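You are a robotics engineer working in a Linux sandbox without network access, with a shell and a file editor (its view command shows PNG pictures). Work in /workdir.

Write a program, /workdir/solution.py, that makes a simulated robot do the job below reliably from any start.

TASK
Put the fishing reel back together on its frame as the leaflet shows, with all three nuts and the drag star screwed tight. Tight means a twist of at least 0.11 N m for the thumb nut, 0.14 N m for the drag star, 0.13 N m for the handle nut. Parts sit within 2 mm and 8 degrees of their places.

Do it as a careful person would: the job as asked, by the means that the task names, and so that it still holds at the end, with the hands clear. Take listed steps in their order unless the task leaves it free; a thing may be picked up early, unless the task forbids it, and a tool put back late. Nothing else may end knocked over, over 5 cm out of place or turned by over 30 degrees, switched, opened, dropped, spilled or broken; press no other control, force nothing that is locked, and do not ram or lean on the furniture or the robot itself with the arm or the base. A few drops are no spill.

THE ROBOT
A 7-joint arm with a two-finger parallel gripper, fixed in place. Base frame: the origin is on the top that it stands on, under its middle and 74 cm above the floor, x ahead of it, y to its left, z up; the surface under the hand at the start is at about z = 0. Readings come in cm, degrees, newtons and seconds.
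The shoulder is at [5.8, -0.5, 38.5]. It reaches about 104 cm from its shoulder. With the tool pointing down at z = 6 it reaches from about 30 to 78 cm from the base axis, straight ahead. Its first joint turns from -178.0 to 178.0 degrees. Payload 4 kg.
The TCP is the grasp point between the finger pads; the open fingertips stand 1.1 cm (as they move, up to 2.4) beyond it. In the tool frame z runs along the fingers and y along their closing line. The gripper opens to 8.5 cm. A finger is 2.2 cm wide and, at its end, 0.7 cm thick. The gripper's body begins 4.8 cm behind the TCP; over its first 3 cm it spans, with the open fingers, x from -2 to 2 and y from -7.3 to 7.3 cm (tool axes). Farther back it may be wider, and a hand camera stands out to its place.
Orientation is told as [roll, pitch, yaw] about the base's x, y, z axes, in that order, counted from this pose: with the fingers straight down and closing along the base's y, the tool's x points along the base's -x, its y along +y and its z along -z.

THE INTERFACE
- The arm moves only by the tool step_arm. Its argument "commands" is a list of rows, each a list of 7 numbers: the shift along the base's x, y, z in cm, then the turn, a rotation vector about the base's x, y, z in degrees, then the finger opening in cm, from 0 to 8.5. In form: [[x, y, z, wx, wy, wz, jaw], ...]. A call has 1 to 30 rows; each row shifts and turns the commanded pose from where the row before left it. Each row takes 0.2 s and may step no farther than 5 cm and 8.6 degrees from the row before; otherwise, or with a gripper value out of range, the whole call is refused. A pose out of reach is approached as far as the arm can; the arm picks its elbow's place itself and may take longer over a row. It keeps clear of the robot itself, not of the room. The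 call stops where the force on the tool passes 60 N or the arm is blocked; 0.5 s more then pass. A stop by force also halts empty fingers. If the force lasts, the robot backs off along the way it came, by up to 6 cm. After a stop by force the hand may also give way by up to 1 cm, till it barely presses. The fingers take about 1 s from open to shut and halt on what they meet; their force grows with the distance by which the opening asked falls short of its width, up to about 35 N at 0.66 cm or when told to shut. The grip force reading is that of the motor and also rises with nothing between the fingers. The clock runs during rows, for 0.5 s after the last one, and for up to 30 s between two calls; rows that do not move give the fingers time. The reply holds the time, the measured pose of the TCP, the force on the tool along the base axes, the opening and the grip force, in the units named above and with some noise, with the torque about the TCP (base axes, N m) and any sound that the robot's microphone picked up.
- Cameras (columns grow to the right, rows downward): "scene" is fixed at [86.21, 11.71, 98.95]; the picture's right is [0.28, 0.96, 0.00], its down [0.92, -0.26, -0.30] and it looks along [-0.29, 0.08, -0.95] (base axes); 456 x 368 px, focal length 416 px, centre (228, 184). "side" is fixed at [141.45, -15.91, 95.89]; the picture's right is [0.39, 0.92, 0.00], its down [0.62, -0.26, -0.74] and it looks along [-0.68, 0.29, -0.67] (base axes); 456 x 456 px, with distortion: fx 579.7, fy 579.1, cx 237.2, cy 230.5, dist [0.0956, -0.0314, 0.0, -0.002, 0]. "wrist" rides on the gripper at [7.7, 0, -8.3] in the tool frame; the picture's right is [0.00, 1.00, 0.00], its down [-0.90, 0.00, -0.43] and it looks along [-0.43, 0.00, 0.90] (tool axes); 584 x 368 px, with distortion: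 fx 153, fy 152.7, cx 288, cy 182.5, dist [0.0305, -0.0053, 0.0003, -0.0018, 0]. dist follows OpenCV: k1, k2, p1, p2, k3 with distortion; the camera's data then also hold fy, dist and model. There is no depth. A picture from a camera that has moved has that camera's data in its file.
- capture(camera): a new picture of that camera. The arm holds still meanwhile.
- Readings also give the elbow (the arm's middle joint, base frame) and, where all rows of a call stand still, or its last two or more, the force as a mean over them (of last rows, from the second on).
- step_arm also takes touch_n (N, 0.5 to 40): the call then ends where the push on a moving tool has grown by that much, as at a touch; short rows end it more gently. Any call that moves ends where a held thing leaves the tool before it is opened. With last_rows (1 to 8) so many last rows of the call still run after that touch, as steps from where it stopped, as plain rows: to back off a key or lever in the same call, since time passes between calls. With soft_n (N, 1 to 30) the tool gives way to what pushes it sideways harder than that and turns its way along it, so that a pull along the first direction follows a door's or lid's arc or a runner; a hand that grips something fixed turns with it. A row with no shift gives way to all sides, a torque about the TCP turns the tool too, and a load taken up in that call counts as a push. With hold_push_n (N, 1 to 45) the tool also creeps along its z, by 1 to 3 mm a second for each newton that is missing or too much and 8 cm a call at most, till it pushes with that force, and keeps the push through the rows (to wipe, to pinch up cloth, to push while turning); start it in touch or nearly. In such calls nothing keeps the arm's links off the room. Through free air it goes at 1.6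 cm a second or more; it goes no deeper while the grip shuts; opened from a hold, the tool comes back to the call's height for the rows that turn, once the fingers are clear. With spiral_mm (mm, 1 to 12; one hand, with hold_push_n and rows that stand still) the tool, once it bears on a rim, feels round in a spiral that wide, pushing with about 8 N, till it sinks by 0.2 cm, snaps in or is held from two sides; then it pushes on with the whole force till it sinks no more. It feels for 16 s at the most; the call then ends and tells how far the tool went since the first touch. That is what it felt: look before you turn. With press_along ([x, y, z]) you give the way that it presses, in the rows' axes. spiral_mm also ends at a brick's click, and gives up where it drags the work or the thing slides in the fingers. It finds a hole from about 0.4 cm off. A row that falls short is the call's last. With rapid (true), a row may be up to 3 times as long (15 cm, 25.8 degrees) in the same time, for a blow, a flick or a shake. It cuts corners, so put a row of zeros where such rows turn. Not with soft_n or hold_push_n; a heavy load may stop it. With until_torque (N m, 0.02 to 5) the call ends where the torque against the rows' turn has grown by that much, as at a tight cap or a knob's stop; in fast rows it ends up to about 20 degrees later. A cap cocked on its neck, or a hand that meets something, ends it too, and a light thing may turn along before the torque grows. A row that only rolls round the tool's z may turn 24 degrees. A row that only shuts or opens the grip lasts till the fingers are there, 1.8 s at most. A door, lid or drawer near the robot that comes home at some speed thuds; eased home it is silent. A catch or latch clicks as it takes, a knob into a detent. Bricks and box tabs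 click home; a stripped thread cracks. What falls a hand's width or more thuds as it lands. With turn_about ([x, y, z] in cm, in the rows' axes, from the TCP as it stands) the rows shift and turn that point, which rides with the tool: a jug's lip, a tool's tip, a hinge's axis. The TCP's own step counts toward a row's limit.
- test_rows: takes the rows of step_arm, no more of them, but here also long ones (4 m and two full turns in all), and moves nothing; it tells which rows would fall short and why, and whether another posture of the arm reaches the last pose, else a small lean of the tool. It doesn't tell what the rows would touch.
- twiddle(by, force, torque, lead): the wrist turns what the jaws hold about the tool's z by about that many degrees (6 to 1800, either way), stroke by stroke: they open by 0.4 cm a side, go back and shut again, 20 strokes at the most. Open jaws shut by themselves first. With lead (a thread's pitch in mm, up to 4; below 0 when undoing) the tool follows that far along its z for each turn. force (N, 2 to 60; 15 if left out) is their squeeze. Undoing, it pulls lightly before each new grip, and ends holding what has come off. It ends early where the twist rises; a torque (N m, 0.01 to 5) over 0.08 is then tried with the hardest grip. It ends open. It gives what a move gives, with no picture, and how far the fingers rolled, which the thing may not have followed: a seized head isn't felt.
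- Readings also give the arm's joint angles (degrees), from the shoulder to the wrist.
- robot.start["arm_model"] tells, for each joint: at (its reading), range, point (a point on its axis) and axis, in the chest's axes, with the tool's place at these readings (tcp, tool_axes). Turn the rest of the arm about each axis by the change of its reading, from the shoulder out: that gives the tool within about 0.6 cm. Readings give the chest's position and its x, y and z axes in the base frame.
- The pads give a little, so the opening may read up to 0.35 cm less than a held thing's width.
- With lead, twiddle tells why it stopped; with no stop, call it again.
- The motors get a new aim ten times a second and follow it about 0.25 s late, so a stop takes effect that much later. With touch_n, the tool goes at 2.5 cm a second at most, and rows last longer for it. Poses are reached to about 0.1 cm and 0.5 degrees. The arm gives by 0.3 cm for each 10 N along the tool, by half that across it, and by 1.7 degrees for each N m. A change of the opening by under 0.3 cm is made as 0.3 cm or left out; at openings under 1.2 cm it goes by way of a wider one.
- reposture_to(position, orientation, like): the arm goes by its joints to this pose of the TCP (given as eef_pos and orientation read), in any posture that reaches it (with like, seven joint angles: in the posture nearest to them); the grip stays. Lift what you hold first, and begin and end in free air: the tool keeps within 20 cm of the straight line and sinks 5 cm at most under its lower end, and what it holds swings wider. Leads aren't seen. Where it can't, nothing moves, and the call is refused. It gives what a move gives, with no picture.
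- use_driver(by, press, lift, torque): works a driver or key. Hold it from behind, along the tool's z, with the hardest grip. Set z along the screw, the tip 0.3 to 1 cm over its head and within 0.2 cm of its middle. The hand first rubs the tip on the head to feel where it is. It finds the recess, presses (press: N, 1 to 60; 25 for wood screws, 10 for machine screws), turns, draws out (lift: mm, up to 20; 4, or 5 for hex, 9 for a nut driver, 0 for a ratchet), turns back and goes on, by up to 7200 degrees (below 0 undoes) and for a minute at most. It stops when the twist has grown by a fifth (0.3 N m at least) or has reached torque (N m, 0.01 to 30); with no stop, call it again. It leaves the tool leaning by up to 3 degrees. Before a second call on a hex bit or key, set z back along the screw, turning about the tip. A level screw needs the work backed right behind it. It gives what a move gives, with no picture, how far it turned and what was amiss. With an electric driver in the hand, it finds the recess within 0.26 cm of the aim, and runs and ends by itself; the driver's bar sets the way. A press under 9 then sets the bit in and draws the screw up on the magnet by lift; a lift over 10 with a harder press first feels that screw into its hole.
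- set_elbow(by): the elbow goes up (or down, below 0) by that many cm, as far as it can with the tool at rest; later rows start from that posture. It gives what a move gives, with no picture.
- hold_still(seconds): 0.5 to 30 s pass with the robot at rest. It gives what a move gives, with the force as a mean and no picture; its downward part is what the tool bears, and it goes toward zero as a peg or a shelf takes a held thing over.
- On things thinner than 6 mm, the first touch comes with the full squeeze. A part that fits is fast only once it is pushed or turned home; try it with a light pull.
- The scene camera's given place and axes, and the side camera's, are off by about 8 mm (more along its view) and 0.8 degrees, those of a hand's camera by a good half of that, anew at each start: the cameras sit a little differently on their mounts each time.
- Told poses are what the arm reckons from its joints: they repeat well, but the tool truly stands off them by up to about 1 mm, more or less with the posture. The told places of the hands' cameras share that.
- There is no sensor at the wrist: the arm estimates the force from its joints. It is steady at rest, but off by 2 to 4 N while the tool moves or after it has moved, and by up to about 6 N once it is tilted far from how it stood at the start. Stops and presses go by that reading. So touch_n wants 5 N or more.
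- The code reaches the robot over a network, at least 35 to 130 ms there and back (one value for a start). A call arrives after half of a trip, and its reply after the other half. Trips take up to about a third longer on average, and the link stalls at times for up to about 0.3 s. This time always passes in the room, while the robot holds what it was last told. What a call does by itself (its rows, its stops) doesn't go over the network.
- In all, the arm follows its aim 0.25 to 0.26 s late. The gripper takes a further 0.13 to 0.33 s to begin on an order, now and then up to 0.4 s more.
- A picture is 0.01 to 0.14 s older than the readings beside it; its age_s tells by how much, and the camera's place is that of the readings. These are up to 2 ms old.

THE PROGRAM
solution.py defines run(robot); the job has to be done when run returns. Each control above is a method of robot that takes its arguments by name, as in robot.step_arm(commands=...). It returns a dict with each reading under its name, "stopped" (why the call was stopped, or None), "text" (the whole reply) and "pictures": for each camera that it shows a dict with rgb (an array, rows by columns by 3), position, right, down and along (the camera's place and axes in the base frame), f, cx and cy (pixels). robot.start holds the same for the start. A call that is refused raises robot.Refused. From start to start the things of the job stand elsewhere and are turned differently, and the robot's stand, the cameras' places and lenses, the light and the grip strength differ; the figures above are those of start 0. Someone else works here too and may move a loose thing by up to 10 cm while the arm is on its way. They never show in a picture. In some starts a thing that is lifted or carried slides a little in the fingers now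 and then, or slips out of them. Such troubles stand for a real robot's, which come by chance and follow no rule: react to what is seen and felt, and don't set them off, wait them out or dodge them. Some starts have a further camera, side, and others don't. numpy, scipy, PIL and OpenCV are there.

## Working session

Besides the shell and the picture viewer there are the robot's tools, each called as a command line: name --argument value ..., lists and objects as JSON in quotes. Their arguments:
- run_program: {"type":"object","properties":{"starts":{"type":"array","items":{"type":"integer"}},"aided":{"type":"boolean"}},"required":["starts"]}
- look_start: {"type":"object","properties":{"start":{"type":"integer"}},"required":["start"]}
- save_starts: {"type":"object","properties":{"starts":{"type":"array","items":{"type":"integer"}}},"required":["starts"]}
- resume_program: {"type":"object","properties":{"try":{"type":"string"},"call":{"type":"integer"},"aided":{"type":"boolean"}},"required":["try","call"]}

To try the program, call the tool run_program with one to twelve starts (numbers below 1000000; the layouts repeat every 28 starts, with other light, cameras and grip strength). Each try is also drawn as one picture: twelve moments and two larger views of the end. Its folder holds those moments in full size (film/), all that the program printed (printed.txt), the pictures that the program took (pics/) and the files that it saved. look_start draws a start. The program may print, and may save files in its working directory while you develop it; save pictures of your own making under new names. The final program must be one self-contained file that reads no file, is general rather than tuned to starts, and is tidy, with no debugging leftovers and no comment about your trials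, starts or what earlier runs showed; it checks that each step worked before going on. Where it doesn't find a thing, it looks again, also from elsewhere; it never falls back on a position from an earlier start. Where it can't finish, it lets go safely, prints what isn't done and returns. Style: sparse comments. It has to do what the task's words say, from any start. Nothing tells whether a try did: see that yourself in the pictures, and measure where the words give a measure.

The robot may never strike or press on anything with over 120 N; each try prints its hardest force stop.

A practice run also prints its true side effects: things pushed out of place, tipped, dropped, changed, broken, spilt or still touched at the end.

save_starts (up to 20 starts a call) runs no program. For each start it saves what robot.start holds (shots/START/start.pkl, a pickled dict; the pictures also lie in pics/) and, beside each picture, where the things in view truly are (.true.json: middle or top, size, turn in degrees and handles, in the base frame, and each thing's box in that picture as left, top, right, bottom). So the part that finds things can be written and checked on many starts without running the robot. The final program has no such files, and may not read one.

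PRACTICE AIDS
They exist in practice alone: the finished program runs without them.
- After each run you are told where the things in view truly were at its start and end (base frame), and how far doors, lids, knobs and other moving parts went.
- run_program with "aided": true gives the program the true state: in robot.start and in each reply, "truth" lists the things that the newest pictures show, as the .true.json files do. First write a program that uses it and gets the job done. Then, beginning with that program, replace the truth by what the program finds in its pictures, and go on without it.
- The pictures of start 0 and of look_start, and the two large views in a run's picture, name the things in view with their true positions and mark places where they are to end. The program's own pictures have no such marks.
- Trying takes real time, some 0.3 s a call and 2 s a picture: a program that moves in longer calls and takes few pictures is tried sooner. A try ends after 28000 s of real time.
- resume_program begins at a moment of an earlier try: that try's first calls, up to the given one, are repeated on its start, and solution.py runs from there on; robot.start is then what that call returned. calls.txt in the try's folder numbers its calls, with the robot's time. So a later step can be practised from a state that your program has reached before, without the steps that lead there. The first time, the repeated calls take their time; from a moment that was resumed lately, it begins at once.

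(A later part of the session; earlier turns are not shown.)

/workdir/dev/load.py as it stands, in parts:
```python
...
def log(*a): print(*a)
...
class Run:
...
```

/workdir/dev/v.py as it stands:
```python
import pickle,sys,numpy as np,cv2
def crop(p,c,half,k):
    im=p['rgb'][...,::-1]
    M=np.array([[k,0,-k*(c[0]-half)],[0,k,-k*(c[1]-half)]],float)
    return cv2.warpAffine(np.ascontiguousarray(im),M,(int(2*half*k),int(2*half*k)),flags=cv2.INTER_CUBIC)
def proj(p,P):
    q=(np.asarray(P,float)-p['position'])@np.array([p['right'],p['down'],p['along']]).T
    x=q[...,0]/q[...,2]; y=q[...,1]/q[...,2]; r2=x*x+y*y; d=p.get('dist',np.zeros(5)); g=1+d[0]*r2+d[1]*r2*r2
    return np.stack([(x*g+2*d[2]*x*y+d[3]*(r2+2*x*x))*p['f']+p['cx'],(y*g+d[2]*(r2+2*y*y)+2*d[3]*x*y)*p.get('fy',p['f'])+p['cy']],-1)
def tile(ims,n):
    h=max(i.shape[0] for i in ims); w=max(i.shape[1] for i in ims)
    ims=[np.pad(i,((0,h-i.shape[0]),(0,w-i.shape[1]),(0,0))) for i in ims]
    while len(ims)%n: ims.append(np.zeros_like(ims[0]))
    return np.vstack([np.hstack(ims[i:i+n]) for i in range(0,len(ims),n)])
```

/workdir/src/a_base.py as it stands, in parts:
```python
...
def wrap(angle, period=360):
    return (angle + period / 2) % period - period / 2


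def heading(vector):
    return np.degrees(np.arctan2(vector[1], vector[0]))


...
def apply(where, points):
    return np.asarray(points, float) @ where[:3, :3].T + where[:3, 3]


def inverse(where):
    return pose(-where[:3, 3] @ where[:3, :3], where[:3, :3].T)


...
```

```bash
cd /workdir; for d in runs/015_*; do echo "== $d"; grep -E "SLIP|TROUBLE|SEEK|STAGE|SPIRAL|HANDLE|REFUSED|Traceback" $d/log.txt | cut -c1-170; done; grep -h KEYS runs/015_start5/log.txt
```

```text
== runs/015_start0
[182s #78 p24 r425] SPIRAL bridge plate 1.684
[192s #80 p24 r439] SPIRAL bridge plate 1.715
[210s #82 p24 r470] SPIRAL bridge plate 1.76
[212s #83 p24 r472] TROUBLE the bridge plate did not go on
[212s #83 p24 r472] STAGE bridge plate [52.93  2.07  0.  ] 1.0
[706s #296 p63 r1235] TROUBLE the grip missed the thumb nut
[712s #302 p66 r1245] SEEK thumb nut [77.34 40.86  0.  ]
[975s #372 p79 r1621] STAGE drag star [61.93  5.07  0.  ] 1.0
[1146s #436 p89 r2029] STAGE paddle handle [61.93  2.07  0.  ] 1.0
[1149s #437 p89 r2037]    . reposture_to REFUSED it found no way there; nothing moved
[1432s #520 p104 r2898] HANDLE 1.082 0.286
== runs/015_start1
[205s #80 p24 r484] SPIRAL bridge plate -0.319
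[278s #128 p34 r609] SPIRAL main gear -0.14
[921s #323 p63 r1682] STAGE drag star [45.93 10.07  0.  ] 1.0
[1107s #394 p73 r2130] SPIRAL paddle handle 0.02
[1350s #452 p82 r2948] HANDLE 0.749 0.356
== runs/015_start10
[196s #79 p24 r435] SPIRAL bridge plate 2.688
[209s #81 p24 r457] SPIRAL bridge plate 2.174
[228s #83 p24 r487] SPIRAL bridge plate 1.886
[229s #84 p24 r489] TROUBLE the bridge plate did not go on
[229s #84 p24 r490] STAGE bridge plate [ 56.22 -24.66   0.  ] 1.0
[278s #116 p30 r559] SPIRAL bridge plate -0.036
[350s #164 p40 r691] SPIRAL main gear -0.0
[384s #189 p45 r760] SPIRAL drag washer 0.38
[483s #242 p55 r1030] SPIRAL side cover -0.049
[1136s #415 p75 r2262] SPIRAL paddle handle -0.01
[1170s #441 p80 r2357] SPIRAL handle nut 0.02
[1376s #468 p84 r3111] HANDLE 1.086 0.327
== runs/015_start11
[127s #36 p17 r374] TROUBLE the line spool has moved
[135s #40 p19 r393] SEEK line spool [28.99 12.49  0.  ]
[682s #282 p68 r1278] SPIRAL thumb nut -0.041
[910s #324 p72 r1633] STAGE drag star [60.98 13.88  0.  ] 1.0
[912s #325 p72 r1638]    . reposture_to REFUSED it found no way there; nothing moved
[1086s #387 p81 r2057] STAGE paddle handle [57.98 10.88  0.  ] 1.0
[1377s #472 p96 r2989] HANDLE 0.362 0.284
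== runs/015_start12
[207s #76 p24 r495] SPIRAL bridge plate 0.011
[365s #189 p49 r738] TROUBLE the side cover slid in the fingers
[365s #189 p49 r739] STAGE side cover [59.92 14.04  0.  ] 1.0
[438s #242 p59 r852] SPIRAL thumb nut -0.07
[895s #323 p67 r1590] TROUBLE the drag star has moved
[900s #327 p69 r1597] SEEK drag star [59.86 31.32  0.  ]
[1328s #442 p91 r2861] HANDLE 0.436 0.292
== runs/015_start19
[133s #46 p18 r400] SLIP line spool [20.02 34.14 13.27]
[133s #46 p18 r400] SEEK line spool [20.02 34.14  0.  ]
[253s #102 p32 r599] SPIRAL bridge plate 0.109
[314s #141 p41 r681] SLIP main gear [34.43 21.5  12.7 ]
[314s #141 p41 r681] SEEK main gear [34.43 21.5   0.  ]
[358s #166 p49 r734] SLIP main gear [33.45 22.96 12.76]
[358s #166 p49 r734] SEEK main gear [33.45 22.96  0.  ]
[528s #266 p73 r976] TROUBLE the side cover slid in the fingers
[528s #266 p73 r977] STAGE side cover [45.93 12.97  0.  ] 1.0
[587s #298 p79 r1085] SPIRAL side cover -0.169
[608s #308 p82 r1117] TROUBLE the thumb nut has moved
[613s #310 p83 r1123] SEEK thumb nut [42.43 42.7   0.  ]
[1131s #430 p100 r1940] SPIRAL drag star 0.5
[1139s #432 p100 r1989] SPIRAL drag star -0.0
[1308s #496 p110 r2445] SPIRAL handle nut -0.011
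[1514s #528 p114 r3185] HANDLE 0.701 0.302
== runs/015_start20
[191s #80 p24 r457] SPIRAL bridge plate -0.047
[253s #125 p34 r553] SPIRAL main gear -0.02
[340s #177 p44 r731] SPIRAL drag sleeve -0.002
[862s #307 p63 r1521] STAGE drag star [ 46.   -10.92   0.  ] 1.0
[922s #340 p69 r1693] SPIRAL drag star -0.05
[1299s #434 p83 r2896] HANDLE -0.462 0.375
== runs/015_start25
[288s #135 p34 r574] SPIRAL main gear -0.051
[396s #210 p49 r760] SPIRAL side cover 0.09
== runs/015_start26
[315s #126 p35 r706] SPIRAL main gear -0.186
[1072s #364 p69 r2081] STAGE paddle handle [40.81 19.7   0.  ] 1.0
[1360s #451 p84 r2996] HANDLE 0.458 0.32
== runs/015_start27
[163s #69 p23 r359] STAGE bridge plate [44.88 38.89  0.  ] 1.0
[165s #70 p23 r369]    . reposture_to REFUSED it found no way there; nothing moved
[305s #148 p39 r630] SPIRAL main gear -0.14
[1290s #435 p83 r2768] HANDLE -0.005 0.339
== runs/015_start5
[265s #119 p34 r545] SPIRAL main gear -0.13
[334s #170 p44 r671] SPIRAL drag sleeve -0.081
[391s #210 p52 r756] TROUBLE the grip missed the thumb nut
[397s #216 p55 r766] SEEK thumb nut [65.53 35.4   0.  ]
[923s #345 p73 r1564] STAGE drag star [60.   13.92  0.  ] 1.0
[1358s #473 p92 r2841] HANDLE 0.109 0.299
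== runs/015_start8
[266s #127 p34 r579] SPIRAL main gear -0.06
[333s #175 p44 r684] TROUBLE the drag sleeve slid in the fingers
[333s #175 p44 r685] STAGE drag sleeve [43.   18.98  0.  ] 1.0
[933s #347 p68 r1673] STAGE drag star [61.   12.98  0.  ] 1.0
[1362s #474 p88 r2912] HANDLE -0.368 0.287
[524s #265 p65 r919] KEYS ['stopped', 'text', 't', 'eef_pos', 'orientation', 'force', 'mean force', 'wrist_torque', 'gripper_width', 'grip_force', 'joint angles', 'elbow', 'chest position', 'chest axes', 'fingers rolled', 'strokes', 'truth', 'pictures']
```

```bash
cd /workdir; grep -v "   \. " runs/015_start25/log.txt | cut -c1-200 | tail -75; grep "twid " runs/015_start25/log.txt | cut -c1-420
```

```text
[188s #79 p24 r379] foot bridge plate 0.002
[188s #80 p25 r381] slide bridge plate 0.169 -0.125
[191s #82 p25 r384] DONE bridge plate
[194s #85 p26 r390] confirm pinion [61.8  13.11  0.  ] moved 0.068 up 1.0 score 0.638 1 
[194s #85 p26 r392] confirm side cover [66.15 22.75  0.  ] moved 0.028 up 1.0 score 0.664 1 
[194s #85 p26 r398] grasp pinion direct True tilt 0.0 0.0 opening 2.62 of 19 r 57.329
[202s #89 p27 r407] confirm pinion [61.8  13.11  0.  ] moved 0.006 up 1.0 score 0.537 2 
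[210s #96 p28 r415] gripped pinion 1.51 0.049
[221s #101 p29 r441] slide pinion 0.204 0.191
[228s #106 p29 r451] foot pinion -0.04
[228s #107 p30 r452] slide pinion 0.169 0.168
[231s #109 p30 r455] DONE pinion
[240s #113 p31 r466] confirm main gear [38.87 10.41  0.  ] moved 0.09 up 1.0 score 0.539 1 
[240s #113 p31 r468] grasp main gear direct True tilt 0.0 0.0 opening 4.55 of 40 r 34.485
[244s #116 p32 r473] confirm main gear [38.88 10.41  0.  ] moved 0.01 up 1.0 score 0.552 2 
[252s #123 p33 r483] gripped main gear 3.44 0.041
[261s #128 p34 r498] slide main gear 0.082 0.082
[267s #133 p34 r509] foot main gear 3.85
[288s #135 p34 r574] SPIRAL main gear -0.051
[288s #136 p35 r575] slide main gear 0.032 0.031
[291s #138 p35 r579] DONE main gear
[298s #141 p36 r587] confirm drag washer [17.6  -8.67  1.5 ] moved 0.207 up 1.0 score 0.596 1 
[298s #141 p36 r588] grasp drag washer direct True tilt 24.0 24.0 opening 3.9 of 52 r 14.491
[302s #144 p37 r593] confirm drag washer [17.64 -8.7   1.5 ] moved 0.049 up 1.0 score 0.59 2 
[309s #151 p38 r602] gripped drag washer 2.69 0.058
[318s #156 p39 r621] slide drag washer 0.06 -0.057
[323s #158 p39 r637] foot drag washer 0.19
[323s #159 p40 r638] slide drag washer 0.215 -0.208
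[325s #161 p40 r642] DONE drag washer
[330s #164 p41 r647] confirm drag sleeve [ 53.49 -11.99   0.  ] moved 0.07 up 1.0 score 0.819 1 
[330s #164 p41 r648] grasp drag sleeve direct True tilt 0.0 0.0 opening 2.39 of 12 r 48.989
[333s #167 p42 r652] confirm drag sleeve [ 53.49 -12.01   0.  ] moved 0.021 up 1.0 score 0.805 2 
[340s #174 p43 r660] gripped drag sleeve 1.36 0.025
[347s #179 p44 r672] slide drag sleeve 0.163 0.131
[356s #184 p44 r691] foot drag sleeve -0.05
[356s #185 p45 r693] slide drag sleeve 0.579 0.307
[358s #187 p45 r699] DONE drag sleeve
[362s #191 p46 r704] confirm side cover [66.16 22.72  0.  ] moved 0.028 up 1.0 score 0.649 1 
[362s #191 p46 r704] grasp side cover direct True tilt 0.0 0.0 opening 2.9 of 12 r 63.972
[366s #194 p47 r709] confirm side cover [66.16 22.72  0.  ] moved 0.005 up 1.0 score 0.559 2 
[374s #201 p48 r717] gripped side cover 1.76 0.148
[384s #206 p49 r732] slide side cover 0.156 0.122
[390s #208 p49 r739] foot side cover 1.59
[396s #210 p49 r760] SPIRAL side cover 0.09
[396s #211 p50 r762] slide side cover 0.274 0.085
[398s #213 p50 r766] DONE side cover
[406s #216 p51 r774] confirm thumb nut [74.36  1.9   0.  ] moved 0.016 up 1.0 score 0.757 1 
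[406s #216 p51 r775] confirm paddle handle [67.38 -2.69  0.  ] moved 0.033 up 1.0 score 0.749 1 
[406s #216 p51 r777] grasp thumb nut direct True tilt 0.0 0.0 opening 2.84 of 12 r 68.396
[411s #219 p52 r781] confirm thumb nut [74.33  1.88  0.  ] moved 0.03 up 1.0 score 0.71 2 
[415s #223 p53 r786] gripped thumb nut 1.76 0.016
[423s #228 p54 r801] slide thumb nut 0.053 -0.052
[427s #231 p54 r807] foot thumb nut -0.03
[427s #232 p55 r808] slide thumb nut 0.02 -0.014
[488s #244 p55 r883] KEYS ['stopped', 'text', 't', 'eef_pos', 'orientation', 'force', 'mean force', 'wrist_torque', 'gripper_width', 'grip_force', 'joint angles', 'elbow', 'chest position', 'chest axe
[488s #244 p55 r883] twiddled thumb nut 11.624 720.0 0.0
[550s #249 p55 r968] twiddled thumb nut 11.514 1440.0 0.0
[619s #254 p55 r1111] twiddled thumb nut 11.394 2070.0 0.176
[621s #255 p55 r1113] DONE thumb nut
[626s #257 p56 r1119] confirm thumb nut [83.66  4.04  0.  ] moved 0.009 up 1.0 score 0.74 1 
[626s #257 p56 r1119] confirm drag star [90.05  1.29  0.  ] moved 0.027 up 1.0 score 0.698 1 
[626s #257 p56 r1120] grasp thumb nut direct True tilt 16.0 16.0 opening 2.84 of 12 r 77.771
[631s #260 p57 r1124] confirm thumb nut [83.66  4.03  0.  ] moved 0.016 up 1.0 score 0.631 2 
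[638s #267 p58 r1132] gripped thumb nut 1.72 0.073
[647s #272 p59 r1148] slide thumb nut 0.172 -0.162
[652s #277 p59 r1157] foot thumb nut -0.171
[652s #278 p60 r1159] slide thumb nut 0.089 0.082
[716s #293 p60 r1238] twiddled thumb nut 11.704 720.0 0.0
[772s #298 p60 r1324] twiddled thumb nut 11.604 1200.0 0.176
[784s #300 p60 r1363] twiddled thumb nut 11.534 1201.0 0.176
[798s #305 p60 r1405] twiddled thumb nut 11.514 1202.0 0.176
[814s #310 p60 r1448] twiddled thumb nut 11.504 1204.0 0.176
[826s #312 p60 r1486] twiddled thumb nut 11.494 1204.0 0.176
[841s #317 p60 r1532] twiddled thumb nut 11.534 1205.0 0.176
[854s #319 p60 r1572] twiddled thumb nut 11.494 1207.0 0.176
[488s #244 p55 r883]    . twid 0 {'by': 720, 'torque': 0.17600000000000002, 'lead': 0.8} p [46.49, 9.58, 14.56] o [0.1, -0.4, -0.2] F [0.0, -0.5, 1.4] w 2.6 g 0.1 q [46, 45, 49, 113, -49, 45, -148] ['mean force: [-0.06, -0.62, 1.44]', 'fingers rolled: 720.0', 'strokes: 5']
[550s #249 p55 r968]    . twid 0 {'by': 720, 'torque': 0.17600000000000002, 'lead': 0.8} p [46.41, 9.59, 14.45] o [-0.4, -0.4, -0.4] F [-0.6, 0.5, -1.9] w 2.6 g 0.2 q [46, 45, 50, 114, -49, 45, -148] ['mean force: [-0.75, 0.49, -1.95]', 'fingers rolled: 720.0', 'strokes: 5']
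[619s #254 p55 r1111]    . twid 0 {'by': 720, 'torque': 0.17600000000000002, 'lead': 0.8} p [46.44, 9.63, 14.33] o [0.3, 0.5, 82.0] F [-0.7, 0.2, -1.6] w 2.6 g 0.1 q [33, 39, 29, 112, -30, 36, -83] ['mean force: [-0.69, 0.23, -1.56]', 'fingers rolled: 630.0', 'strokes: 6', 'stopped: the twist at the wrist rose to the torque asked for']
[716s #293 p60 r1238]    . twid 0 {'by': 720, 'torque': 0.17600000000000002, 'lead': 0.8} p [53.5, 9.59, 14.64] o [-0.1, -0.2, 14.6] F [1.3, -1.2, 0.4] w 2.6 g 0.2 q [39, 49, 45, 99, -44, 50, -140] ['mean force: [1.31, -1.12, 0.4]', 'fingers rolled: 720.0', 'strokes: 5']
[772s #298 p60 r1324]    . twid 0 {'by': 720, 'torque': 0.17600000000000002, 'lead': 0.8} p [53.58, 9.51, 14.54] o [0.0, -0.8, 119.6] F [-1.1, -1.4, -1.2] w 2.65 g 0.0 q [21, 43, 17, 98, -18, 42, -56] ['mean force: [-1.04, -1.32, -1.11]', 'fingers rolled: 480.0', 'strokes: 5', 'stopped: the twist at the wrist rose to the torque asked for']
[784s #300 p60 r1363]    . twid 0 {'by': 720, 'torque': 0.17600000000000002, 'lead': 0.8} p [53.59, 9.52, 14.47] o [-0.1, -0.1, 119.1] F [-0.2, 1.0, -0.3] w 2.73 g 0.2 q [22, 43, 17, 98, -18, 41, -56] ['mean force: [-0.06, 0.82, -0.31]', 'fingers rolled: 1.0', 'strokes: 2', 'stopped: the twist at the wrist rose to the torque asked for']
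[798s #305 p60 r1405]    . twid 0 {'by': 720, 'torque': 0.17600000000000002, 'lead': 0.8} p [53.56, 9.52, 14.45] o [-0.1, -0.1, 118.2] F [0.0, -0.3, 0.2] w 2.6 g 0.0 q [22, 43, 18, 98, -18, 41, -57] ['mean force: [0.04, -0.34, 0.31]', 'fingers rolled: 1.0', 'strokes: 2', 'stopped: the twist at the wrist rose to the torque asked for']
[814s #310 p60 r1448]    . twid 0 {'by': 720, 'torque': 0.17600000000000002, 'lead': 0.8} p [53.58, 9.5, 14.44] o [-0.1, -0.1, 115.0] F [0.0, -0.4, -0.9] w 2.6 g 0.1 q [23, 43, 18, 98, -19, 42, -60] ['mean force: [0.06, -0.41, -0.9]', 'fingers rolled: 2.0', 'strokes: 2', 'stopped: the twist at the wrist rose to the torque asked for']
[826s #312 p60 r1486]    . twid 0 {'by': 720, 'torque': 0.17600000000000002, 'lead': 0.8} p [53.56, 9.52, 14.43] o [-0.1, -0.2, 113.9] F [1.3, 0.5, -0.5] w 2.6 g 0.0 q [23, 43, 19, 98, -20, 42, -60] ['mean force: [1.38, 0.44, -0.43]', 'fingers rolled: 0.0', 'strokes: 2', 'stopped: the twist at the wrist rose to the torque asked for']
[841s #317 p60 r1532]    . twid 0 {'by': 720, 'torque': 0.17600000000000002, 'lead': 0.8} p [53.56, 9.57, 14.47] o [0.2, 0.2, 111.7] F [0.5, 1.4, -1.5] w 2.65 g 0.0 q [24, 43, 20, 98, -20, 42, -63] ['mean force: [0.58, 1.27, -1.51]', 'fingers rolled: 1.0', 'strokes: 2', 'stopped: the twist at the wrist rose to the torque asked for']
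[854s #319 p60 r1572]    . twid 0 {'by': 720, 'torque': 0.17600000000000002, 'lead': 0.8} p [53.55, 9.53, 14.43] o [0.0, -0.3, 110.8] F [-2.3, 0.8, -0.3] w 2.65 g 0.1 q [23, 43, 20, 98, -20, 42, -63] ['mean force: [-2.17, 0.92, -0.37]', 'fingers rolled: 2.0', 'strokes: 2', 'stopped: the twist at the wrist rose to the torque asked for']
```

```bash
cd /workdir; cat dev/t_truth.py; cat > /tmp/d.py <<'EOF'
exec(open('/workdir/dev/load.py').read())
r=Run(sys.argv[1]); a,b=int(sys.argv[2]),int(sys.argv[3]); names=sys.argv[4:]
F=inverse(r.x['frame']); print('frame',r.x['frame'][:2,3],heading(r.x['frame'][:3,0]))
for i in range(a,min(b,len(r.rec))):
    for t in r.rec[i]['truth'] or []:
        if t['name'] in names: print(i,[g[:2] for g in r.rec[i].get('tags',[])],t['name'],t['centre'],apply(F,t['centre']).round(2),'yaw',t['yaw'],'tilt',t['tilt'],t['foot_top_z'])
EOF
cp /tmp/d.py dev/t_tr.py; python dev/t_tr.py 015_start25 48 62 'side cover' 'thumb nut' 'bridge plate' 'drag sleeve' | cut -c1-200; sed -n '/confirm side cover \[66.16 22.72  0.  \] moved 0.005/,/DONE side cover/p' runs/015_start25/log.txt | cut -c1-400
```

```text
exec(open('/workdir/dev/load.py').read())
r=Run(sys.argv[1]); name=sys.argv[2]; last=None
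for i,x in enumerate(r.rec):
    ts=[(t['centre'],t['yaw'],t['tilt'],t['foot_top_z']) for t in x['truth'] or [] if t['name']==name]
    g=[g[:2] for g in x.get('tags',[])]
    if ts!=last and (ts or g and g[0][1]==name): print(i,x['call'],g,ts)
    if ts: last=ts
frame [50.098  8.94 ] 0.33485229423027013
48 [('hand', 'side cover')] bridge plate [50.0, 8.6, 12.1] [-0.1  -0.34 12.1 ] yaw 0.0 tilt 0 [8.4, 15.7]
48 [('hand', 'side cover')] drag sleeve [50.1, 6.2, 11.6] [-0.01 -2.74 11.6 ] yaw 71.0 tilt 0 [10.2, 13.0]
48 [('hand', 'side cover')] side cover [50.1, 8.5, 18.7] [-0.   -0.44 18.7 ] yaw 0.0 tilt 0 [16.9, 20.6]
48 [('hand', 'side cover')] thumb nut [74.2, 1.9, 0.8] [24.06 -7.18  0.8 ] yaw 174.0 tilt 0 [0.0, 1.5]
48 [('hand', 'side cover')] thumb nut [83.6, 4.1, 0.8] [33.47 -5.04  0.8 ] yaw 70.0 tilt 0 [0.0, 1.5]
49 [('hand', 'side cover')] bridge plate [50.0, 8.6, 12.1] [-0.1  -0.34 12.1 ] yaw 0.0 tilt 0 [8.4, 15.7]
49 [('hand', 'side cover')] drag sleeve [50.1, 6.3, 11.6] [-0.01 -2.64 11.6 ] yaw 72.0 tilt 0 [10.2, 13.0]
49 [('hand', 'side cover')] side cover [50.0, 8.7, 10.9] [-0.1  -0.24 10.9 ] yaw 0.0 tilt 2 [8.8, 12.9]
49 [('hand', 'side cover')] thumb nut [74.2, 1.9, 0.8] [24.06 -7.18  0.8 ] yaw 174.0 tilt 0 [0.0, 1.5]
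49 [('hand', 'side cover')] thumb nut [83.6, 4.1, 0.8] [33.47 -5.04  0.8 ] yaw 70.0 tilt 0 [0.0, 1.5]
50 [('look', 'thumb nut')] bridge plate [50.0, 8.6, 12.1] [-0.1  -0.34 12.1 ] yaw 0.0 tilt 0 [8.4, 15.7]
50 [('look', 'thumb nut')] drag sleeve [50.1, 6.3, 11.6] [-0.01 -2.64 11.6 ] yaw 72.0 tilt 0 [10.2, 13.0]
50 [('look', 'thumb nut')] side cover [50.0, 8.7, 10.9] [-0.1  -0.24 10.9 ] yaw 0.0 tilt 1 [8.9, 12.8]
50 [('look', 'thumb nut')] thumb nut [74.2, 1.9, 0.8] [24.06 -7.18  0.8 ] yaw 174.0 tilt 0 [0.0, 1.5]
50 [('look', 'thumb nut')] thumb nut [83.6, 4.1, 0.8] [33.47 -5.04  0.8 ] yaw 70.0 tilt 0 [0.0, 1.5]
51 [('pre', 'thumb nut')] bridge plate [50.0, 8.6, 12.1] [-0.1  -0.34 12.1 ] yaw 0.0 tilt 0 [8.4, 15.7]
51 [('pre', 'thumb nut')] drag sleeve [50.1, 6.3, 11.6] [-0.01 -2.64 11.6 ] yaw 72.0 tilt 0 [10.2, 13.0]
51 [('pre', 'thumb nut')] side cover [50.0, 8.7, 10.9] [-0.1  -0.24 10.9 ] yaw 0.0 tilt 1 [8.9, 12.8]
51 [('pre', 'thumb nut')] thumb nut [74.2, 1.9, 0.8] [24.06 -7.18  0.8 ] yaw 174.0 tilt 0 [0.0, 1.5]
51 [('pre', 'thumb nut')] thumb nut [83.6, 4.1, 0.8] [33.47 -5.04  0.8 ] yaw 70.0 tilt 0 [0.0, 1.5]
52 [('hand', 'thumb nut')] bridge plate [50.0, 8.6, 12.1] [-0.1  -0.34 12.1 ] yaw 0.0 tilt 0 [8.4, 15.7]
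52 [('hand', 'thumb nut')] drag sleeve [50.1, 6.3, 11.6] [-0.01 -2.64 11.6 ] yaw 72.0 tilt 0 [10.2, 13.0]
52 [('hand', 'thumb nut')] side cover [50.0, 8.7, 10.9] [-0.1  -0.24 10.9 ] yaw 0.0 tilt 1 [8.9, 12.8]
52 [('hand', 'thumb nut')] thumb nut [74.2, 1.9, 0.8] [24.06 -7.18  0.8 ] yaw 174.0 tilt 0 [0.0, 1.5]
52 [('hand', 'thumb nut')] thumb nut [83.6, 4.1, 0.8] [33.47 -5.04  0.8 ] yaw 70.0 tilt 0 [0.0, 1.5]
53 [('hand', 'thumb nut')] bridge plate [50.0, 8.6, 12.1] [-0.1  -0.34 12.1 ] yaw 0.0 tilt 0 [8.4, 15.7]
53 [('hand', 'thumb nut')] drag sleeve [50.1, 6.3, 11.6] [-0.01 -2.64 11.6 ] yaw 72.0 tilt 0 [10.2, 13.0]
53 [('hand', 'thumb nut')] side cover [50.0, 8.7, 10.9] [-0.1  -0.24 10.9 ] yaw 0.0 tilt 1 [8.9, 12.8]
53 [('hand', 'thumb nut')] thumb nut [46.4, 9.6, 14.9] [-3.69  0.68 14.9 ] yaw 174.0 tilt 0 [14.2, 15.7]
53 [('hand', 'thumb nut')] thumb nut [83.6, 4.1, 0.8] [33.47 -5.04  0.8 ] yaw 70.0 tilt 0 [0.0, 1.5]
54 [('hand', 'thumb nut')] bridge plate [50.0, 8.6, 12.1] [-0.1  -0.34 12.1 ] yaw 0.0 tilt 0 [8.4, 15.7]
54 [('hand', 'thumb nut')] drag sleeve [50.1, 6.3, 11.6] [-0.01 -2.64 11.6 ] yaw 72.0 tilt 0 [10.2, 13.0]
54 [('hand', 'thumb nut')] side cover [50.0, 8.7, 10.9] [-0.1  -0.24 10.9 ] yaw 0.0 tilt 1 [8.9, 12.8]
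54 [('hand', 'thumb nut')] thumb nut [46.4, 9.6, 12.5] [-3.69  0.68 12.5 ] yaw 175.0 tilt 0 [11.8, 13.3]
54 [('hand', 'thumb nut')] thumb nut [83.6, 4.1, 0.8] [33.47 -5.04  0.8 ] yaw 70.0 tilt 0 [0.0, 1.5]
55 [('look', 'thumb nut')] bridge plate [50.0, 8.6, 12.1] [-0.1  -0.34 12.1 ] yaw 0.0 tilt 1 [8.4, 15.9]
55 [('look', 'thumb nut')] drag sleeve [50.0, 6.3, 11.7] [-0.11 -2.64 11.7 ] yaw 72.0 tilt 1 [10.2, 13.1]
55 [('look', 'thumb nut')] side cover [50.0, 8.6, 10.8] [-0.1  -0.34 10.8 ] yaw -1.0 tilt 2 [8.9, 12.8]
55 [('look', 'thumb nut')] thumb nut [46.4, 9.6, 12.1] [-3.69  0.68 12.1 ] yaw -135.0 tilt 0 [11.3, 12.8]
55 [('look', 'thumb nut')] thumb nut [83.6, 4.1, 0.8] [33.47 -5.04  0.8 ] yaw 70.0 tilt 0 [0.0, 1.5]
56 [('pre', 'thumb nut')] bridge plate [50.0, 8.6, 12.1] [-0.1  -0.34 12.1 ] yaw 0.0 tilt 1 [8.4, 15.9]
56 [('pre', 'thumb nut')] drag sleeve [50.0, 6.3, 11.7] [-0.11 -2.64 11.7 ] yaw 72.0 tilt 1 [10.2, 13.1]
56 [('pre', 'thumb nut')] side cover [50.0, 8.6, 10.8] [-0.1  -0.34 10.8 ] yaw -1.0 tilt 2 [8.9, 12.8]
56 [('pre', 'thumb nut')] thumb nut [46.4, 9.6, 12.1] [-3.69  0.68 12.1 ] yaw -135.0 tilt 0 [11.3, 12.8]
56 [('pre', 'thumb nut')] thumb nut [83.6, 4.1, 0.8] [33.47 -5.04  0.8 ] yaw 70.0 tilt 0 [0.0, 1.5]
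57 [('hand', 'thumb nut')] bridge plate [50.0, 8.6, 12.1] [-0.1  -0.34 12.1 ] yaw 0.0 tilt 1 [8.4, 15.9]
57 [('hand', 'thumb nut')] drag sleeve [50.0, 6.3, 11.7] [-0.11 -2.64 11.7 ] yaw 72.0 tilt 1 [10.2, 13.1]
57 [('hand', 'thumb nut')] side cover [50.0, 8.6, 10.8] [-0.1  -0.34 10.8 ] yaw -1.0 tilt 2 [8.9, 12.8]
57 [('hand', 'thumb nut')] thumb nut [46.4, 9.6, 12.1] [-3.69  0.68 12.1 ] yaw -135.0 tilt 0 [11.3, 12.8]
57 [('hand', 'thumb nut')] thumb nut [83.6, 4.0, 0.8] [33.47 -5.14  0.8 ] yaw 71.0 tilt 0 [0.0, 1.5]
58 [('hand', 'thumb nut')] bridge plate [50.0, 8.6, 12.1] [-0.1  -0.34 12.1 ] yaw 0.0 tilt 1 [8.4, 15.9]
58 [('hand', 'thumb nut')] drag sleeve [50.0, 6.3, 11.7] [-0.11 -2.64 11.7 ] yaw 72.0 tilt 1 [10.2, 13.1]
58 [('hand', 'thumb nut')] side cover [50.0, 8.6, 10.8] [-0.1  -0.34 10.8 ] yaw -1.0 tilt 2 [8.9, 12.8]
58 [('hand', 'thumb nut')] thumb nut [46.4, 9.6, 12.1] [-3.69  0.68 12.1 ] yaw -135.0 tilt 0 [11.3, 12.8]
58 [('hand', 'thumb nut')] thumb nut [53.5, 9.5, 14.9] [ 3.41  0.54 14.9 ] yaw 86.0 tilt 0 [14.2, 15.7]
59 [('hand', 'thumb nut')] bridge plate [50.0, 8.6, 12.1] [-0.1  -0.34 12.1 ] yaw 0.0 tilt 1 [8.4, 15.9]
59 [('hand', 'thumb nut')] drag sleeve [50.0, 6.3, 11.7] [-0.11 -2.64 11.7 ] yaw 72.0 tilt 1 [10.2, 13.1]
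59 [('hand', 'thumb nut')] side cover [50.0, 8.6, 10.8] [-0.1  -0.34 10.8 ] yaw -1.0 tilt 2 [8.9, 12.8]
59 [('hand', 'thumb nut')] thumb nut [46.4, 9.6, 12.1] [-3.69  0.68 12.1 ] yaw -135.0 tilt 0 [11.3, 12.8]
59 [('hand', 'thumb nut')] thumb nut [53.5, 9.6, 12.5] [ 3.41  0.64 12.5 ] yaw 86.0 tilt 0 [11.8, 13.3]
[366s #194 p47 r709] confirm side cover [66.16 22.72  0.  ] moved 0.005 up 1.0 score 0.559 2 
[367s #195 p47 r710]    . step 1  p [66.17, 22.68, 9.06] o [0.1, -0.1, -160.5] F [-1.0, -1.5, 0.1] w 2.96 g 0.1 q [20, 64, -1, 58, 1, 58, -2] 
[368s #196 p47 r711]    . step 1  p [66.19, 22.77, 8.91] o [0.1, -0.1, -161.1] F [0.3, -1.3, 0.5] w 2.96 g 0.0 q [20, 64, 0, 58, 1, 58, -2] 
[369s #197 p47 r711]    . step 1  p [66.12, 22.7, 9.0] o [-0.4, 0.0, -161.0] F [-0.5, -0.2, -1.3] w 2.96 g 0.1 q [20, 64, -1, 59, 0, 57, -2] 
[370s #198 p47 r712]    . step 1  p [66.15, 22.7, 9.02] o [0.1, 0.0, -160.5] F [-0.4, 0.2, -0.4] w 2.96 g 0.0 q [20, 64, -1, 58, 1, 58, -2] 
[372s #199 p47 r713]    . step 5 {'touch_n': 8.0} p [66.15, 22.67, 4.96] o [0.2, 0.3, -160.5] F [-0.6, 0.0, 1.4] w 2.96 g 0.0 q [20, 68, 0, 59, 1, 53, -2] 
[374s #200 p47 r715]    . step 1  p [66.16, 22.69, 4.98] o [0.2, 0.3, -160.5] F [-0.5, 0.0, 1.6] w 1.76 g 42.7 q [20, 68, 0, 59, 1, 53, -2] ['mean force: [-0.51, 0.08, 1.46]']
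[374s #201 p48 r717] gripped side cover 1.76 0.148
[375s #202 p48 r718]    . step 3  p [66.13, 22.7, 6.19] o [0.2, 0.3, -160.5] F [-1.4, 1.7, -1.0] w 1.76 g 43.1 q [20, 66, 0, 59, 1, 54, -2] 
[376s #203 p48 r720]    . step 1  p [66.23, 22.72, 9.23] o [0.2, 0.3, -160.5] F [0.0, 0.0, -1.1] w 1.76 g 43.3 q [20, 64, -1, 59, 1, 57, -2] 
[383s #204 p48 r730]    . repo 0  p [50.15, 8.95, 24.86] o [0.1, 0.5, -59.6] F [0.7, 1.3, -0.7] w 1.76 g 42.8 q [9, 29, -3, 99, 1, 52, 108] 
[384s #205 p48 r731]    . step 1  p [50.12, 8.94, 21.85] o [0.1, 0.5, -59.6] F [0.0, -0.1, -0.4] w 1.76 g 42.3 q [9, 32, -3, 101, 2, 47, 108] 
[384s #206 p49 r732] slide side cover 0.156 0.122
[385s #207 p49 r733]    . step 1  p [50.11, 8.93, 21.9] o [0.1, 0.5, -59.6] F [0.1, -0.1, -0.6] w 1.76 g 42.8 q [9, 32, -3, 101, 2, 47, 108] ['mean force: [0.09, 0.02, -0.66]']
[390s #208 p49 r739]    . step 22 {'touch_n': 8.0} p [50.19, 8.91, 15.47] o [0.1, 0.5, -59.6] F [0.0, -0.1, 2.2] w 1.76 g 42.2 q [10, 38, -2, 104, 1, 37, 108] ["stopped in row 19: the force on the tool changed by as much as was asked; the commanded pose now lies on the row's line, as far along as the tool got"]
[390s #208 p49 r739] foot side cover 1.59
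[394s #209 p49 r753]    . step 3 {'hold_push_n': 10, 'spiral_mm': 4, 'press_along': [0, 0, -1]} p [50.01, 9.13, 14.06] o [-0.1, -0.1, -59.2] F [-1.2, -1.5, 2.1] w 1.76 g 43.0 q [11, 40, -2, 105, 2, 35, 107] ['mean force: [-1.53, -0.99, 7.33]', 'the tool went since the first touch: [-0.17, 0.22, -1.42]', 'stopped in row 3: it sank and bears again, or is held from two sides; the commanded pose is no
[396s #210 p49 r760]    . step 2 {'touch_n': 8.0} p [50.02, 9.1, 13.97] o [-0.2, -0.1, -59.2] F [-1.0, -0.8, 0.9] w 1.76 g 42.9 q [10, 40, -2, 105, 2, 35, 107] ["stopped in row 2: the force on the tool changed by as much as was asked; the commanded pose now lies on the row's line, as far along as the tool got"]
[396s #210 p49 r760] SPIRAL side cover 0.09
[396s #211 p50 r762] slide side cover 0.274 0.085
[397s #212 p50 r765]    . step 1  p [50.02, 9.1, 13.96] o [-0.2, -0.1, -59.2] F [-0.9, -0.7, 0.9] w 2.69 g 0.0 q [10, 40, -2, 105, 2, 35, 107] ['mean force: [-0.9, -0.72, 0.92]']
[398s #213 p50 r766]    . step 1  p [50.07, 9.11, 15.0] o [0.0, -0.1, -59.2] F [-0.9, -0.7, -0.3] w 2.69 g 0.0 q [10, 39, -2, 105, 2, 36, 107] 
[398s #213 p50 r766] DONE side cover
```

View /workdir/runs/015_start25/film.png

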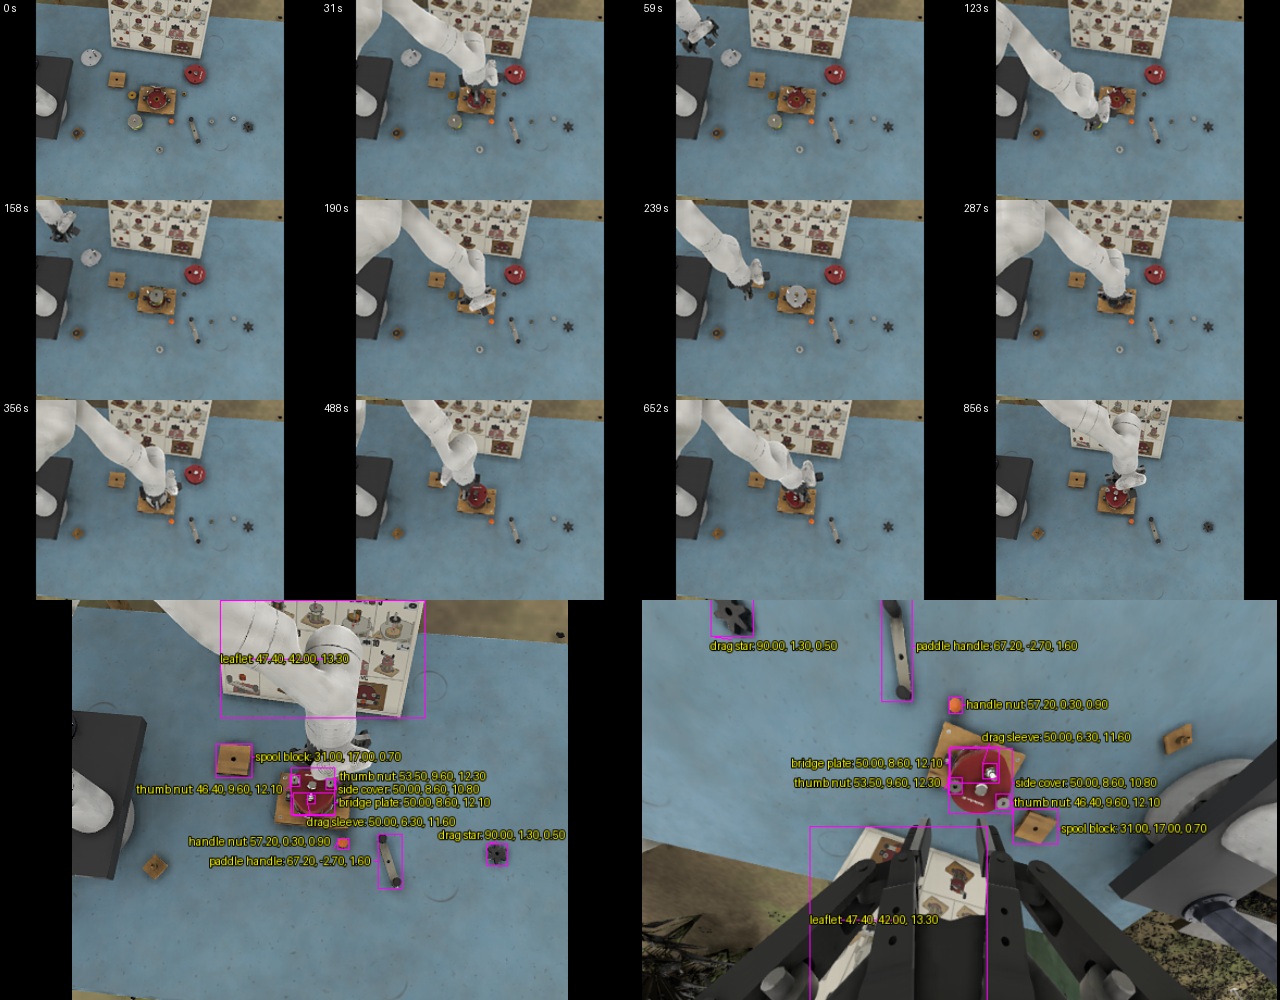

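```bash
cd /workdir; cat > /tmp/d.py <<'EOF'
exec(open('/workdir/dev/load.py').read())
for d in sorted(glob.glob('runs/015_*')):
    r=Run(d[5:]); F=inverse(r.x['frame']); L=open(d+'/log.txt').read()
    print('==',d[5:],'frame',r.x['frame'][:2,3],round(heading(r.x['frame'][:3,0]),2))
    for name in ('line spool','bridge plate','side cover'):
        seq=[]
        for i,x in enumerate(r.rec):
            for t in x['truth'] or []:
                c=apply(F,t['centre'])
                if t['name']==name and np.hypot(*c[:2])<1.5:
                    s=f"({c[0]:.2f},{c[1]:.2f},{c[2]:.1f}) t{t['tilt']}"+(f" y{wrap(t['yaw']-heading(r.x['frame'][:3,0])):.1f}" if name!='line spool' else '')
                    if not seq or seq[-1][1]!=s: seq.append((i,s))
        print('  ',name,' | '.join(f'{i}:{s}' for i,s in seq[:7]))
    print('   turns',re.findall(r'twiddled (\w+) \w+ [\d.]+ ([\d.]+) (0\.[1-9]\d*)',L)[:4], 'foot',re.findall(r'(?:foot|SPIRAL) (?:side cover|bridge plate) ([-\d.]+)',L))
EOF
python /tmp/d.py | cut -c1-260
```

```text
== 015_start0 frame [49.933 29.067] 0.16
   line spool 18:(-0.03,-0.07,18.3) t0 | 19:(0.07,-0.07,6.6) t0
   bridge plate 23:(0.07,-0.37,17.8) t0 y-1.2 | 29:(0.07,-0.47,17.8) t0 y-0.2 | 30:(0.17,-0.47,12.1) t0 y-0.2 | 40:(0.07,-0.47,12.1) t0 y-1.2
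   side cover 54:(-0.03,-0.47,18.7) t0 y-0.2 | 55:(0.07,-0.37,10.9) t2 y-0.2 | 56:(0.07,-0.37,10.9) t1 y-0.2 | 61:(0.17,-0.37,10.8) t0 y-0.2 | 76:(0.17,-0.37,10.7) t0 y-0.2
   turns [('thumb', '2171.0', '0.176'), ('thumb', '2120.0', '0.176'), ('drag', '1066.0', '0.224'), ('handle', '2125.0', '0.208')] foot ['2.67', '1.684', '1.715', '1.76', '0.029', '0.11']
== 015_start1 frame [33.926 25.069] -89.9
   line spool 18:(0.07,-0.03,18.2) t0 | 19:(-0.03,0.07,6.6) t0 | 20:(0.07,0.07,6.6) t0
   bridge plate 23:(0.07,-0.53,17.8) t0 y-0.1 | 24:(0.17,-0.33,12.1) t0 y0.9 | 34:(0.17,-0.33,12.0) t0 y0.9 | 35:(0.17,-0.33,12.1) t0 y0.9 | 39:(0.07,-0.43,12.1) t0 y-0.1 | 45:(0.07,-0.33,12.1) t0 y-0.1 | 50:(0.07,-0.43,12.1) t0 y-0.1
   side cover 48:(0.07,-0.33,18.7) t0 y-0.1 | 49:(0.07,-0.33,10.8) t0 y-0.1 | 60:(0.07,-0.33,10.7) t0 y-0.1
   turns [('thumb', '2172.0', '0.176'), ('thumb', '2431.0', '0.176'), ('drag', '1051.0', '0.224'), ('handle', '2130.0', '0.208')] foot ['3.928', '-0.319', '-0.04']
== 015_start10 frame [50.218 -0.656] 45.35
   line spool 18:(-0.04,-0.02,18.3) t0 | 19:(-0.11,0.05,6.6) t0 | 50:(-0.04,-0.02,6.6) t0
   bridge plate 23:(-0.12,-0.65,17.8) t0 y0.6 | 29:(-0.12,-0.51,17.9) t0 y-1.4 | 30:(-0.12,-0.37,12.1) t0 y-0.4 | 35:(-0.12,-0.37,12.0) t0 y-0.4 | 36:(-0.12,-0.37,12.1) t0 y-0.4 | 40:(0.02,-0.37,12.0) t0 y-0.4 | 41:(0.02,-0.37,12.1) t0 y-0.4
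   side cover 54:(-0.05,-0.44,18.7) t1 y-0.4 | 55:(0.02,-0.37,10.7) t0 y0.6 | 56:(0.02,-0.37,10.8) t0 y0.6 | 66:(0.02,-0.37,10.7) t0 y0.6
   turns [('thumb', '2181.0', '0.176'), ('thumb', '2177.0', '0.176'), ('drag', '1046.0', '0.224'), ('handle', '2129.0', '0.208')] foot ['3.964', '2.688', '2.174', '1.886', '4.024', '-0.036', '1.501', '-0.049']
== 015_start11 frame [54.984 28.885] -0.15
   line spool 27:(0.02,-0.08,18.2) t2 | 28:(0.02,0.02,6.6) t2 | 29:(0.02,0.12,6.6) t0
   bridge plate 32:(-0.08,-0.38,17.9) t0 y0.2 | 33:(0.02,-0.28,12.1) t0 y0.2 | 43:(0.02,-0.38,12.1) t0 y0.2 | 48:(0.02,-0.28,12.1) t0 y0.2 | 53:(0.02,-0.38,12.1) t0 y0.2
   side cover 57:(0.02,-0.18,18.7) t0 y0.2 | 58:(0.02,-0.28,10.8) t0 y-0.8 | 59:(0.02,-0.18,10.8) t0 y-0.8 | 69:(0.02,-0.18,10.7) t0 y-0.8
   turns [('thumb', '2172.0', '0.176'), ('thumb', '2177.0', '0.176'), ('drag', '1072.0', '0.224'), ('handle', '2135.0', '0.208')] foot ['-0.063', '0.02']
== 015_start12 frame [44.921 29.039] 0.22
   line spool 18:(-0.02,-0.04,18.2) t0 | 19:(0.08,-0.04,6.6) t0 | 20:(-0.02,-0.04,6.6) t0
   bridge plate 23:(0.08,-0.44,17.7) t2 y-2.2 | 24:(0.08,-0.34,12.1) t0 y-0.2 | 34:(0.08,-0.44,12.1) t0 y-0.2
   side cover 48:(0.08,-0.34,18.4) t1 y-2.2 | 53:(0.08,-0.34,18.7) t0 y-0.2 | 54:(-0.02,-0.34,10.8) t0 y-0.2 | 60:(0.08,-0.34,10.8) t0 y-0.2 | 65:(0.08,-0.34,10.7) t0 y-0.2
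   turns [('thumb', '2177.0', '0.176'), ('thumb', '2177.0', '0.176'), ('drag', '1052.0', '0.224'), ('handle', '2127.0', '0.208')] foot ['4.216', '0.011', '0.0']
== 015_start19 frame [39.931 33.971] -0.21
   line spool 26:(-0.13,0.03,18.2) t0 | 27:(-0.03,0.03,6.6) t1 | 28:(0.07,0.03,6.6) t0
   bridge plate 31:(-0.03,-0.47,17.6) t1 y-1.8 | 32:(-0.03,-0.37,12.1) t0 y-0.8 | 79:(0.07,-0.27,12.1) t0 y0.2
   side cover 72:(-0.03,-0.37,18.1) t1 y3.2 | 78:(0.07,-0.27,18.4) t1 y2.2 | 79:(0.07,-0.37,10.8) t0 y1.2 | 96:(0.07,-0.37,10.7) t0 y1.2
   turns [('thumb', '2147.0', '0.176'), ('thumb', '2177.0', '0.176'), ('drag', '1066.0', '0.224'), ('handle', '2122.0', '0.208')] foot ['2.636', '0.109', '1.201', '-0.169']
== 015_start20 frame [34.004 25.077] -90.18
   line spool 18:(0.18,-0.00,18.2) t0 | 19:(0.08,-0.00,6.6) t0 | 20:(0.18,0.10,6.6) t0 | 29:(0.08,-0.00,6.6) t1 | 30:(0.18,0.10,6.6) t0 | 34:(0.08,-0.00,6.6) t0
   bridge plate 23:(-0.02,-0.50,17.8) t0 y0.2 | 24:(0.08,-0.40,12.1) t0 y0.2 | 44:(0.18,-0.50,12.1) t0 y0.2 | 45:(0.08,-0.40,12.1) t0 y0.2
   side cover 48:(-0.02,-0.50,18.7) t0 y0.2 | 49:(-0.02,-0.40,10.8) t0 y0.2 | 55:(0.08,-0.40,10.8) t0 y0.2 | 60:(0.08,-0.40,10.7) t0 y0.2
   turns [('thumb', '2171.0', '0.176'), ('thumb', '2120.0', '0.176'), ('drag', '1061.0', '0.224'), ('handle', '2124.0', '0.208')] foot ['2.662', '-0.047', '-0.01']
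== 015_start25 frame [50.098  8.94 ] 0.33
   line spool 18:(-0.10,0.06,18.3) t0 | 19:(-0.10,-0.04,6.6) t0 | 29:(-0.10,-0.04,6.6) t1 | 30:(-0.10,-0.04,6.6) t0
   bridge plate 23:(0.00,-0.34,17.8) t0 y-0.3 | 24:(0.00,-0.34,12.1) t0 y-0.3 | 44:(-0.10,-0.34,12.1) t0 y-0.3 | 55:(-0.10,-0.34,12.1) t1 y-0.3
   side cover 48:(-0.00,-0.44,18.7) t0 y-0.3 | 49:(-0.10,-0.24,10.9) t2 y-0.3 | 50:(-0.10,-0.24,10.9) t1 y-0.3 | 55:(-0.10,-0.34,10.8) t2 y-1.3
   turns [('thumb', '2070.0', '0.176'), ('thumb', '1200.0', '0.176'), ('thumb', '1201.0', '0.176'), ('thumb', '1202.0', '0.176')] foot ['0.002', '1.59', '0.09']
== 015_start26 frame [55.805  7.704] -134.91
   line spool 18:(-0.13,-0.00,6.6) t0 | 30:(-0.06,0.07,6.6) t1 | 31:(-0.13,-0.00,6.6) t0
   bridge plate 24:(-0.06,-0.50,17.8) t0 y-0.1 | 25:(-0.14,-0.43,12.1) t0 y-0.1 | 26:(0.01,-0.43,12.1) t0 y-0.1 | 35:(-0.06,-0.50,12.1) t1 y-0.1 | 36:(-0.06,-0.50,12.1) t0 y-0.1
   side cover 49:(0.01,-0.43,18.7) t0 y-0.1 | 50:(-0.06,-0.35,10.8) t0 y-0.1 | 61:(-0.06,-0.35,10.7) t0 y-0.1
   turns [('thumb', '2171.0', '0.176'), ('thumb', '2162.0', '0.176'), ('drag', '1052.0', '0.224'), ('handle', '2123.0', '0.208')] foot ['-0.002', '-0.03']
== 015_start27 frame [62.878 14.889] -135.07
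   line spool 18:(-0.02,0.01,18.3) t0 | 19:(-0.02,0.01,6.6) t0
   bridge plate 28:(-0.09,-0.35,17.8) t0 y-0.9 | 29:(-0.02,-0.28,12.1) t0 y-0.9 | 39:(-0.09,-0.35,12.0) t0 y0.1 | 40:(-0.09,-0.35,12.1) t0 y-0.9 | 44:(-0.02,-0.42,12.1) t0 y0.1 | 60:(-0.09,-0.35,12.1) t0 y0.1 | 65:(-0.02,-0.42,12.1) t0 y0.1
   side cover 53:(0.05,-0.35,18.7) t0 y0.1 | 54:(-0.09,-0.35,10.8) t0 y0.1 | 65:(-0.09,-0.35,10.7) t0 y0.1
   turns [('thumb', '2171.0', '0.176'), ('thumb', '2208.0', '0.176'), ('drag', '1062.0', '0.224'), ('handle', '2141.0', '0.208')] foot ['0.013', '-0.04']
== 015_start5 frame [44.998 28.922] 0.16
   line spool 18:(0.00,-0.02,18.3) t0 | 19:(0.00,0.08,6.6) t0
   bridge plate 23:(-0.10,-0.42,17.8) t0 y-0.2 | 24:(-0.10,-0.32,12.1) t0 y-0.2 | 34:(-0.10,-0.22,12.0) t0 y-0.2 | 35:(-0.10,-0.22,12.1) t0 y-0.2 | 39:(0.00,-0.42,12.1) t0 y-0.2 | 44:(0.10,-0.42,12.1) t0 y-0.2 | 45:(0.10,-0.32,12.1) t0 y-0.2
   side cover 48:(-0.10,-0.32,18.8) t0 y-0.2 | 49:(0.00,-0.32,10.8) t0 y-0.2 | 70:(0.00,-0.32,10.7) t0 y-0.2
   turns [('thumb', '2178.0', '0.176'), ('thumb', '2219.0', '0.176'), ('drag', '1062.0', '0.224'), ('handle', '2162.0', '0.208')] foot ['-0.004', '-0.01']
== 015_start8 frame [40.004 33.981] -0.02
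   line spool 18:(-0.10,0.02,18.3) t0 | 19:(-0.00,0.02,6.6) t0
   bridge plate 23:(-0.10,-0.48,17.8) t0 y-1.0 | 24:(-0.00,-0.38,12.1) t0 y0.0 | 34:(-0.10,-0.28,12.1) t0 y0.0 | 39:(-0.00,-0.38,12.1) t0 y0.0
   side cover 53:(-0.00,-0.38,18.7) t0 y0.0 | 54:(-0.00,-0.38,10.8) t0 y0.0 | 65:(-0.00,-0.38,10.7) t0 y0.0
   turns [('thumb', '2182.0', '0.176'), ('thumb', '2177.0', '0.176'), ('drag', '1062.0', '0.224'), ('handle', '2125.0', '0.208')] foot ['-0.024', '-0.0']
```

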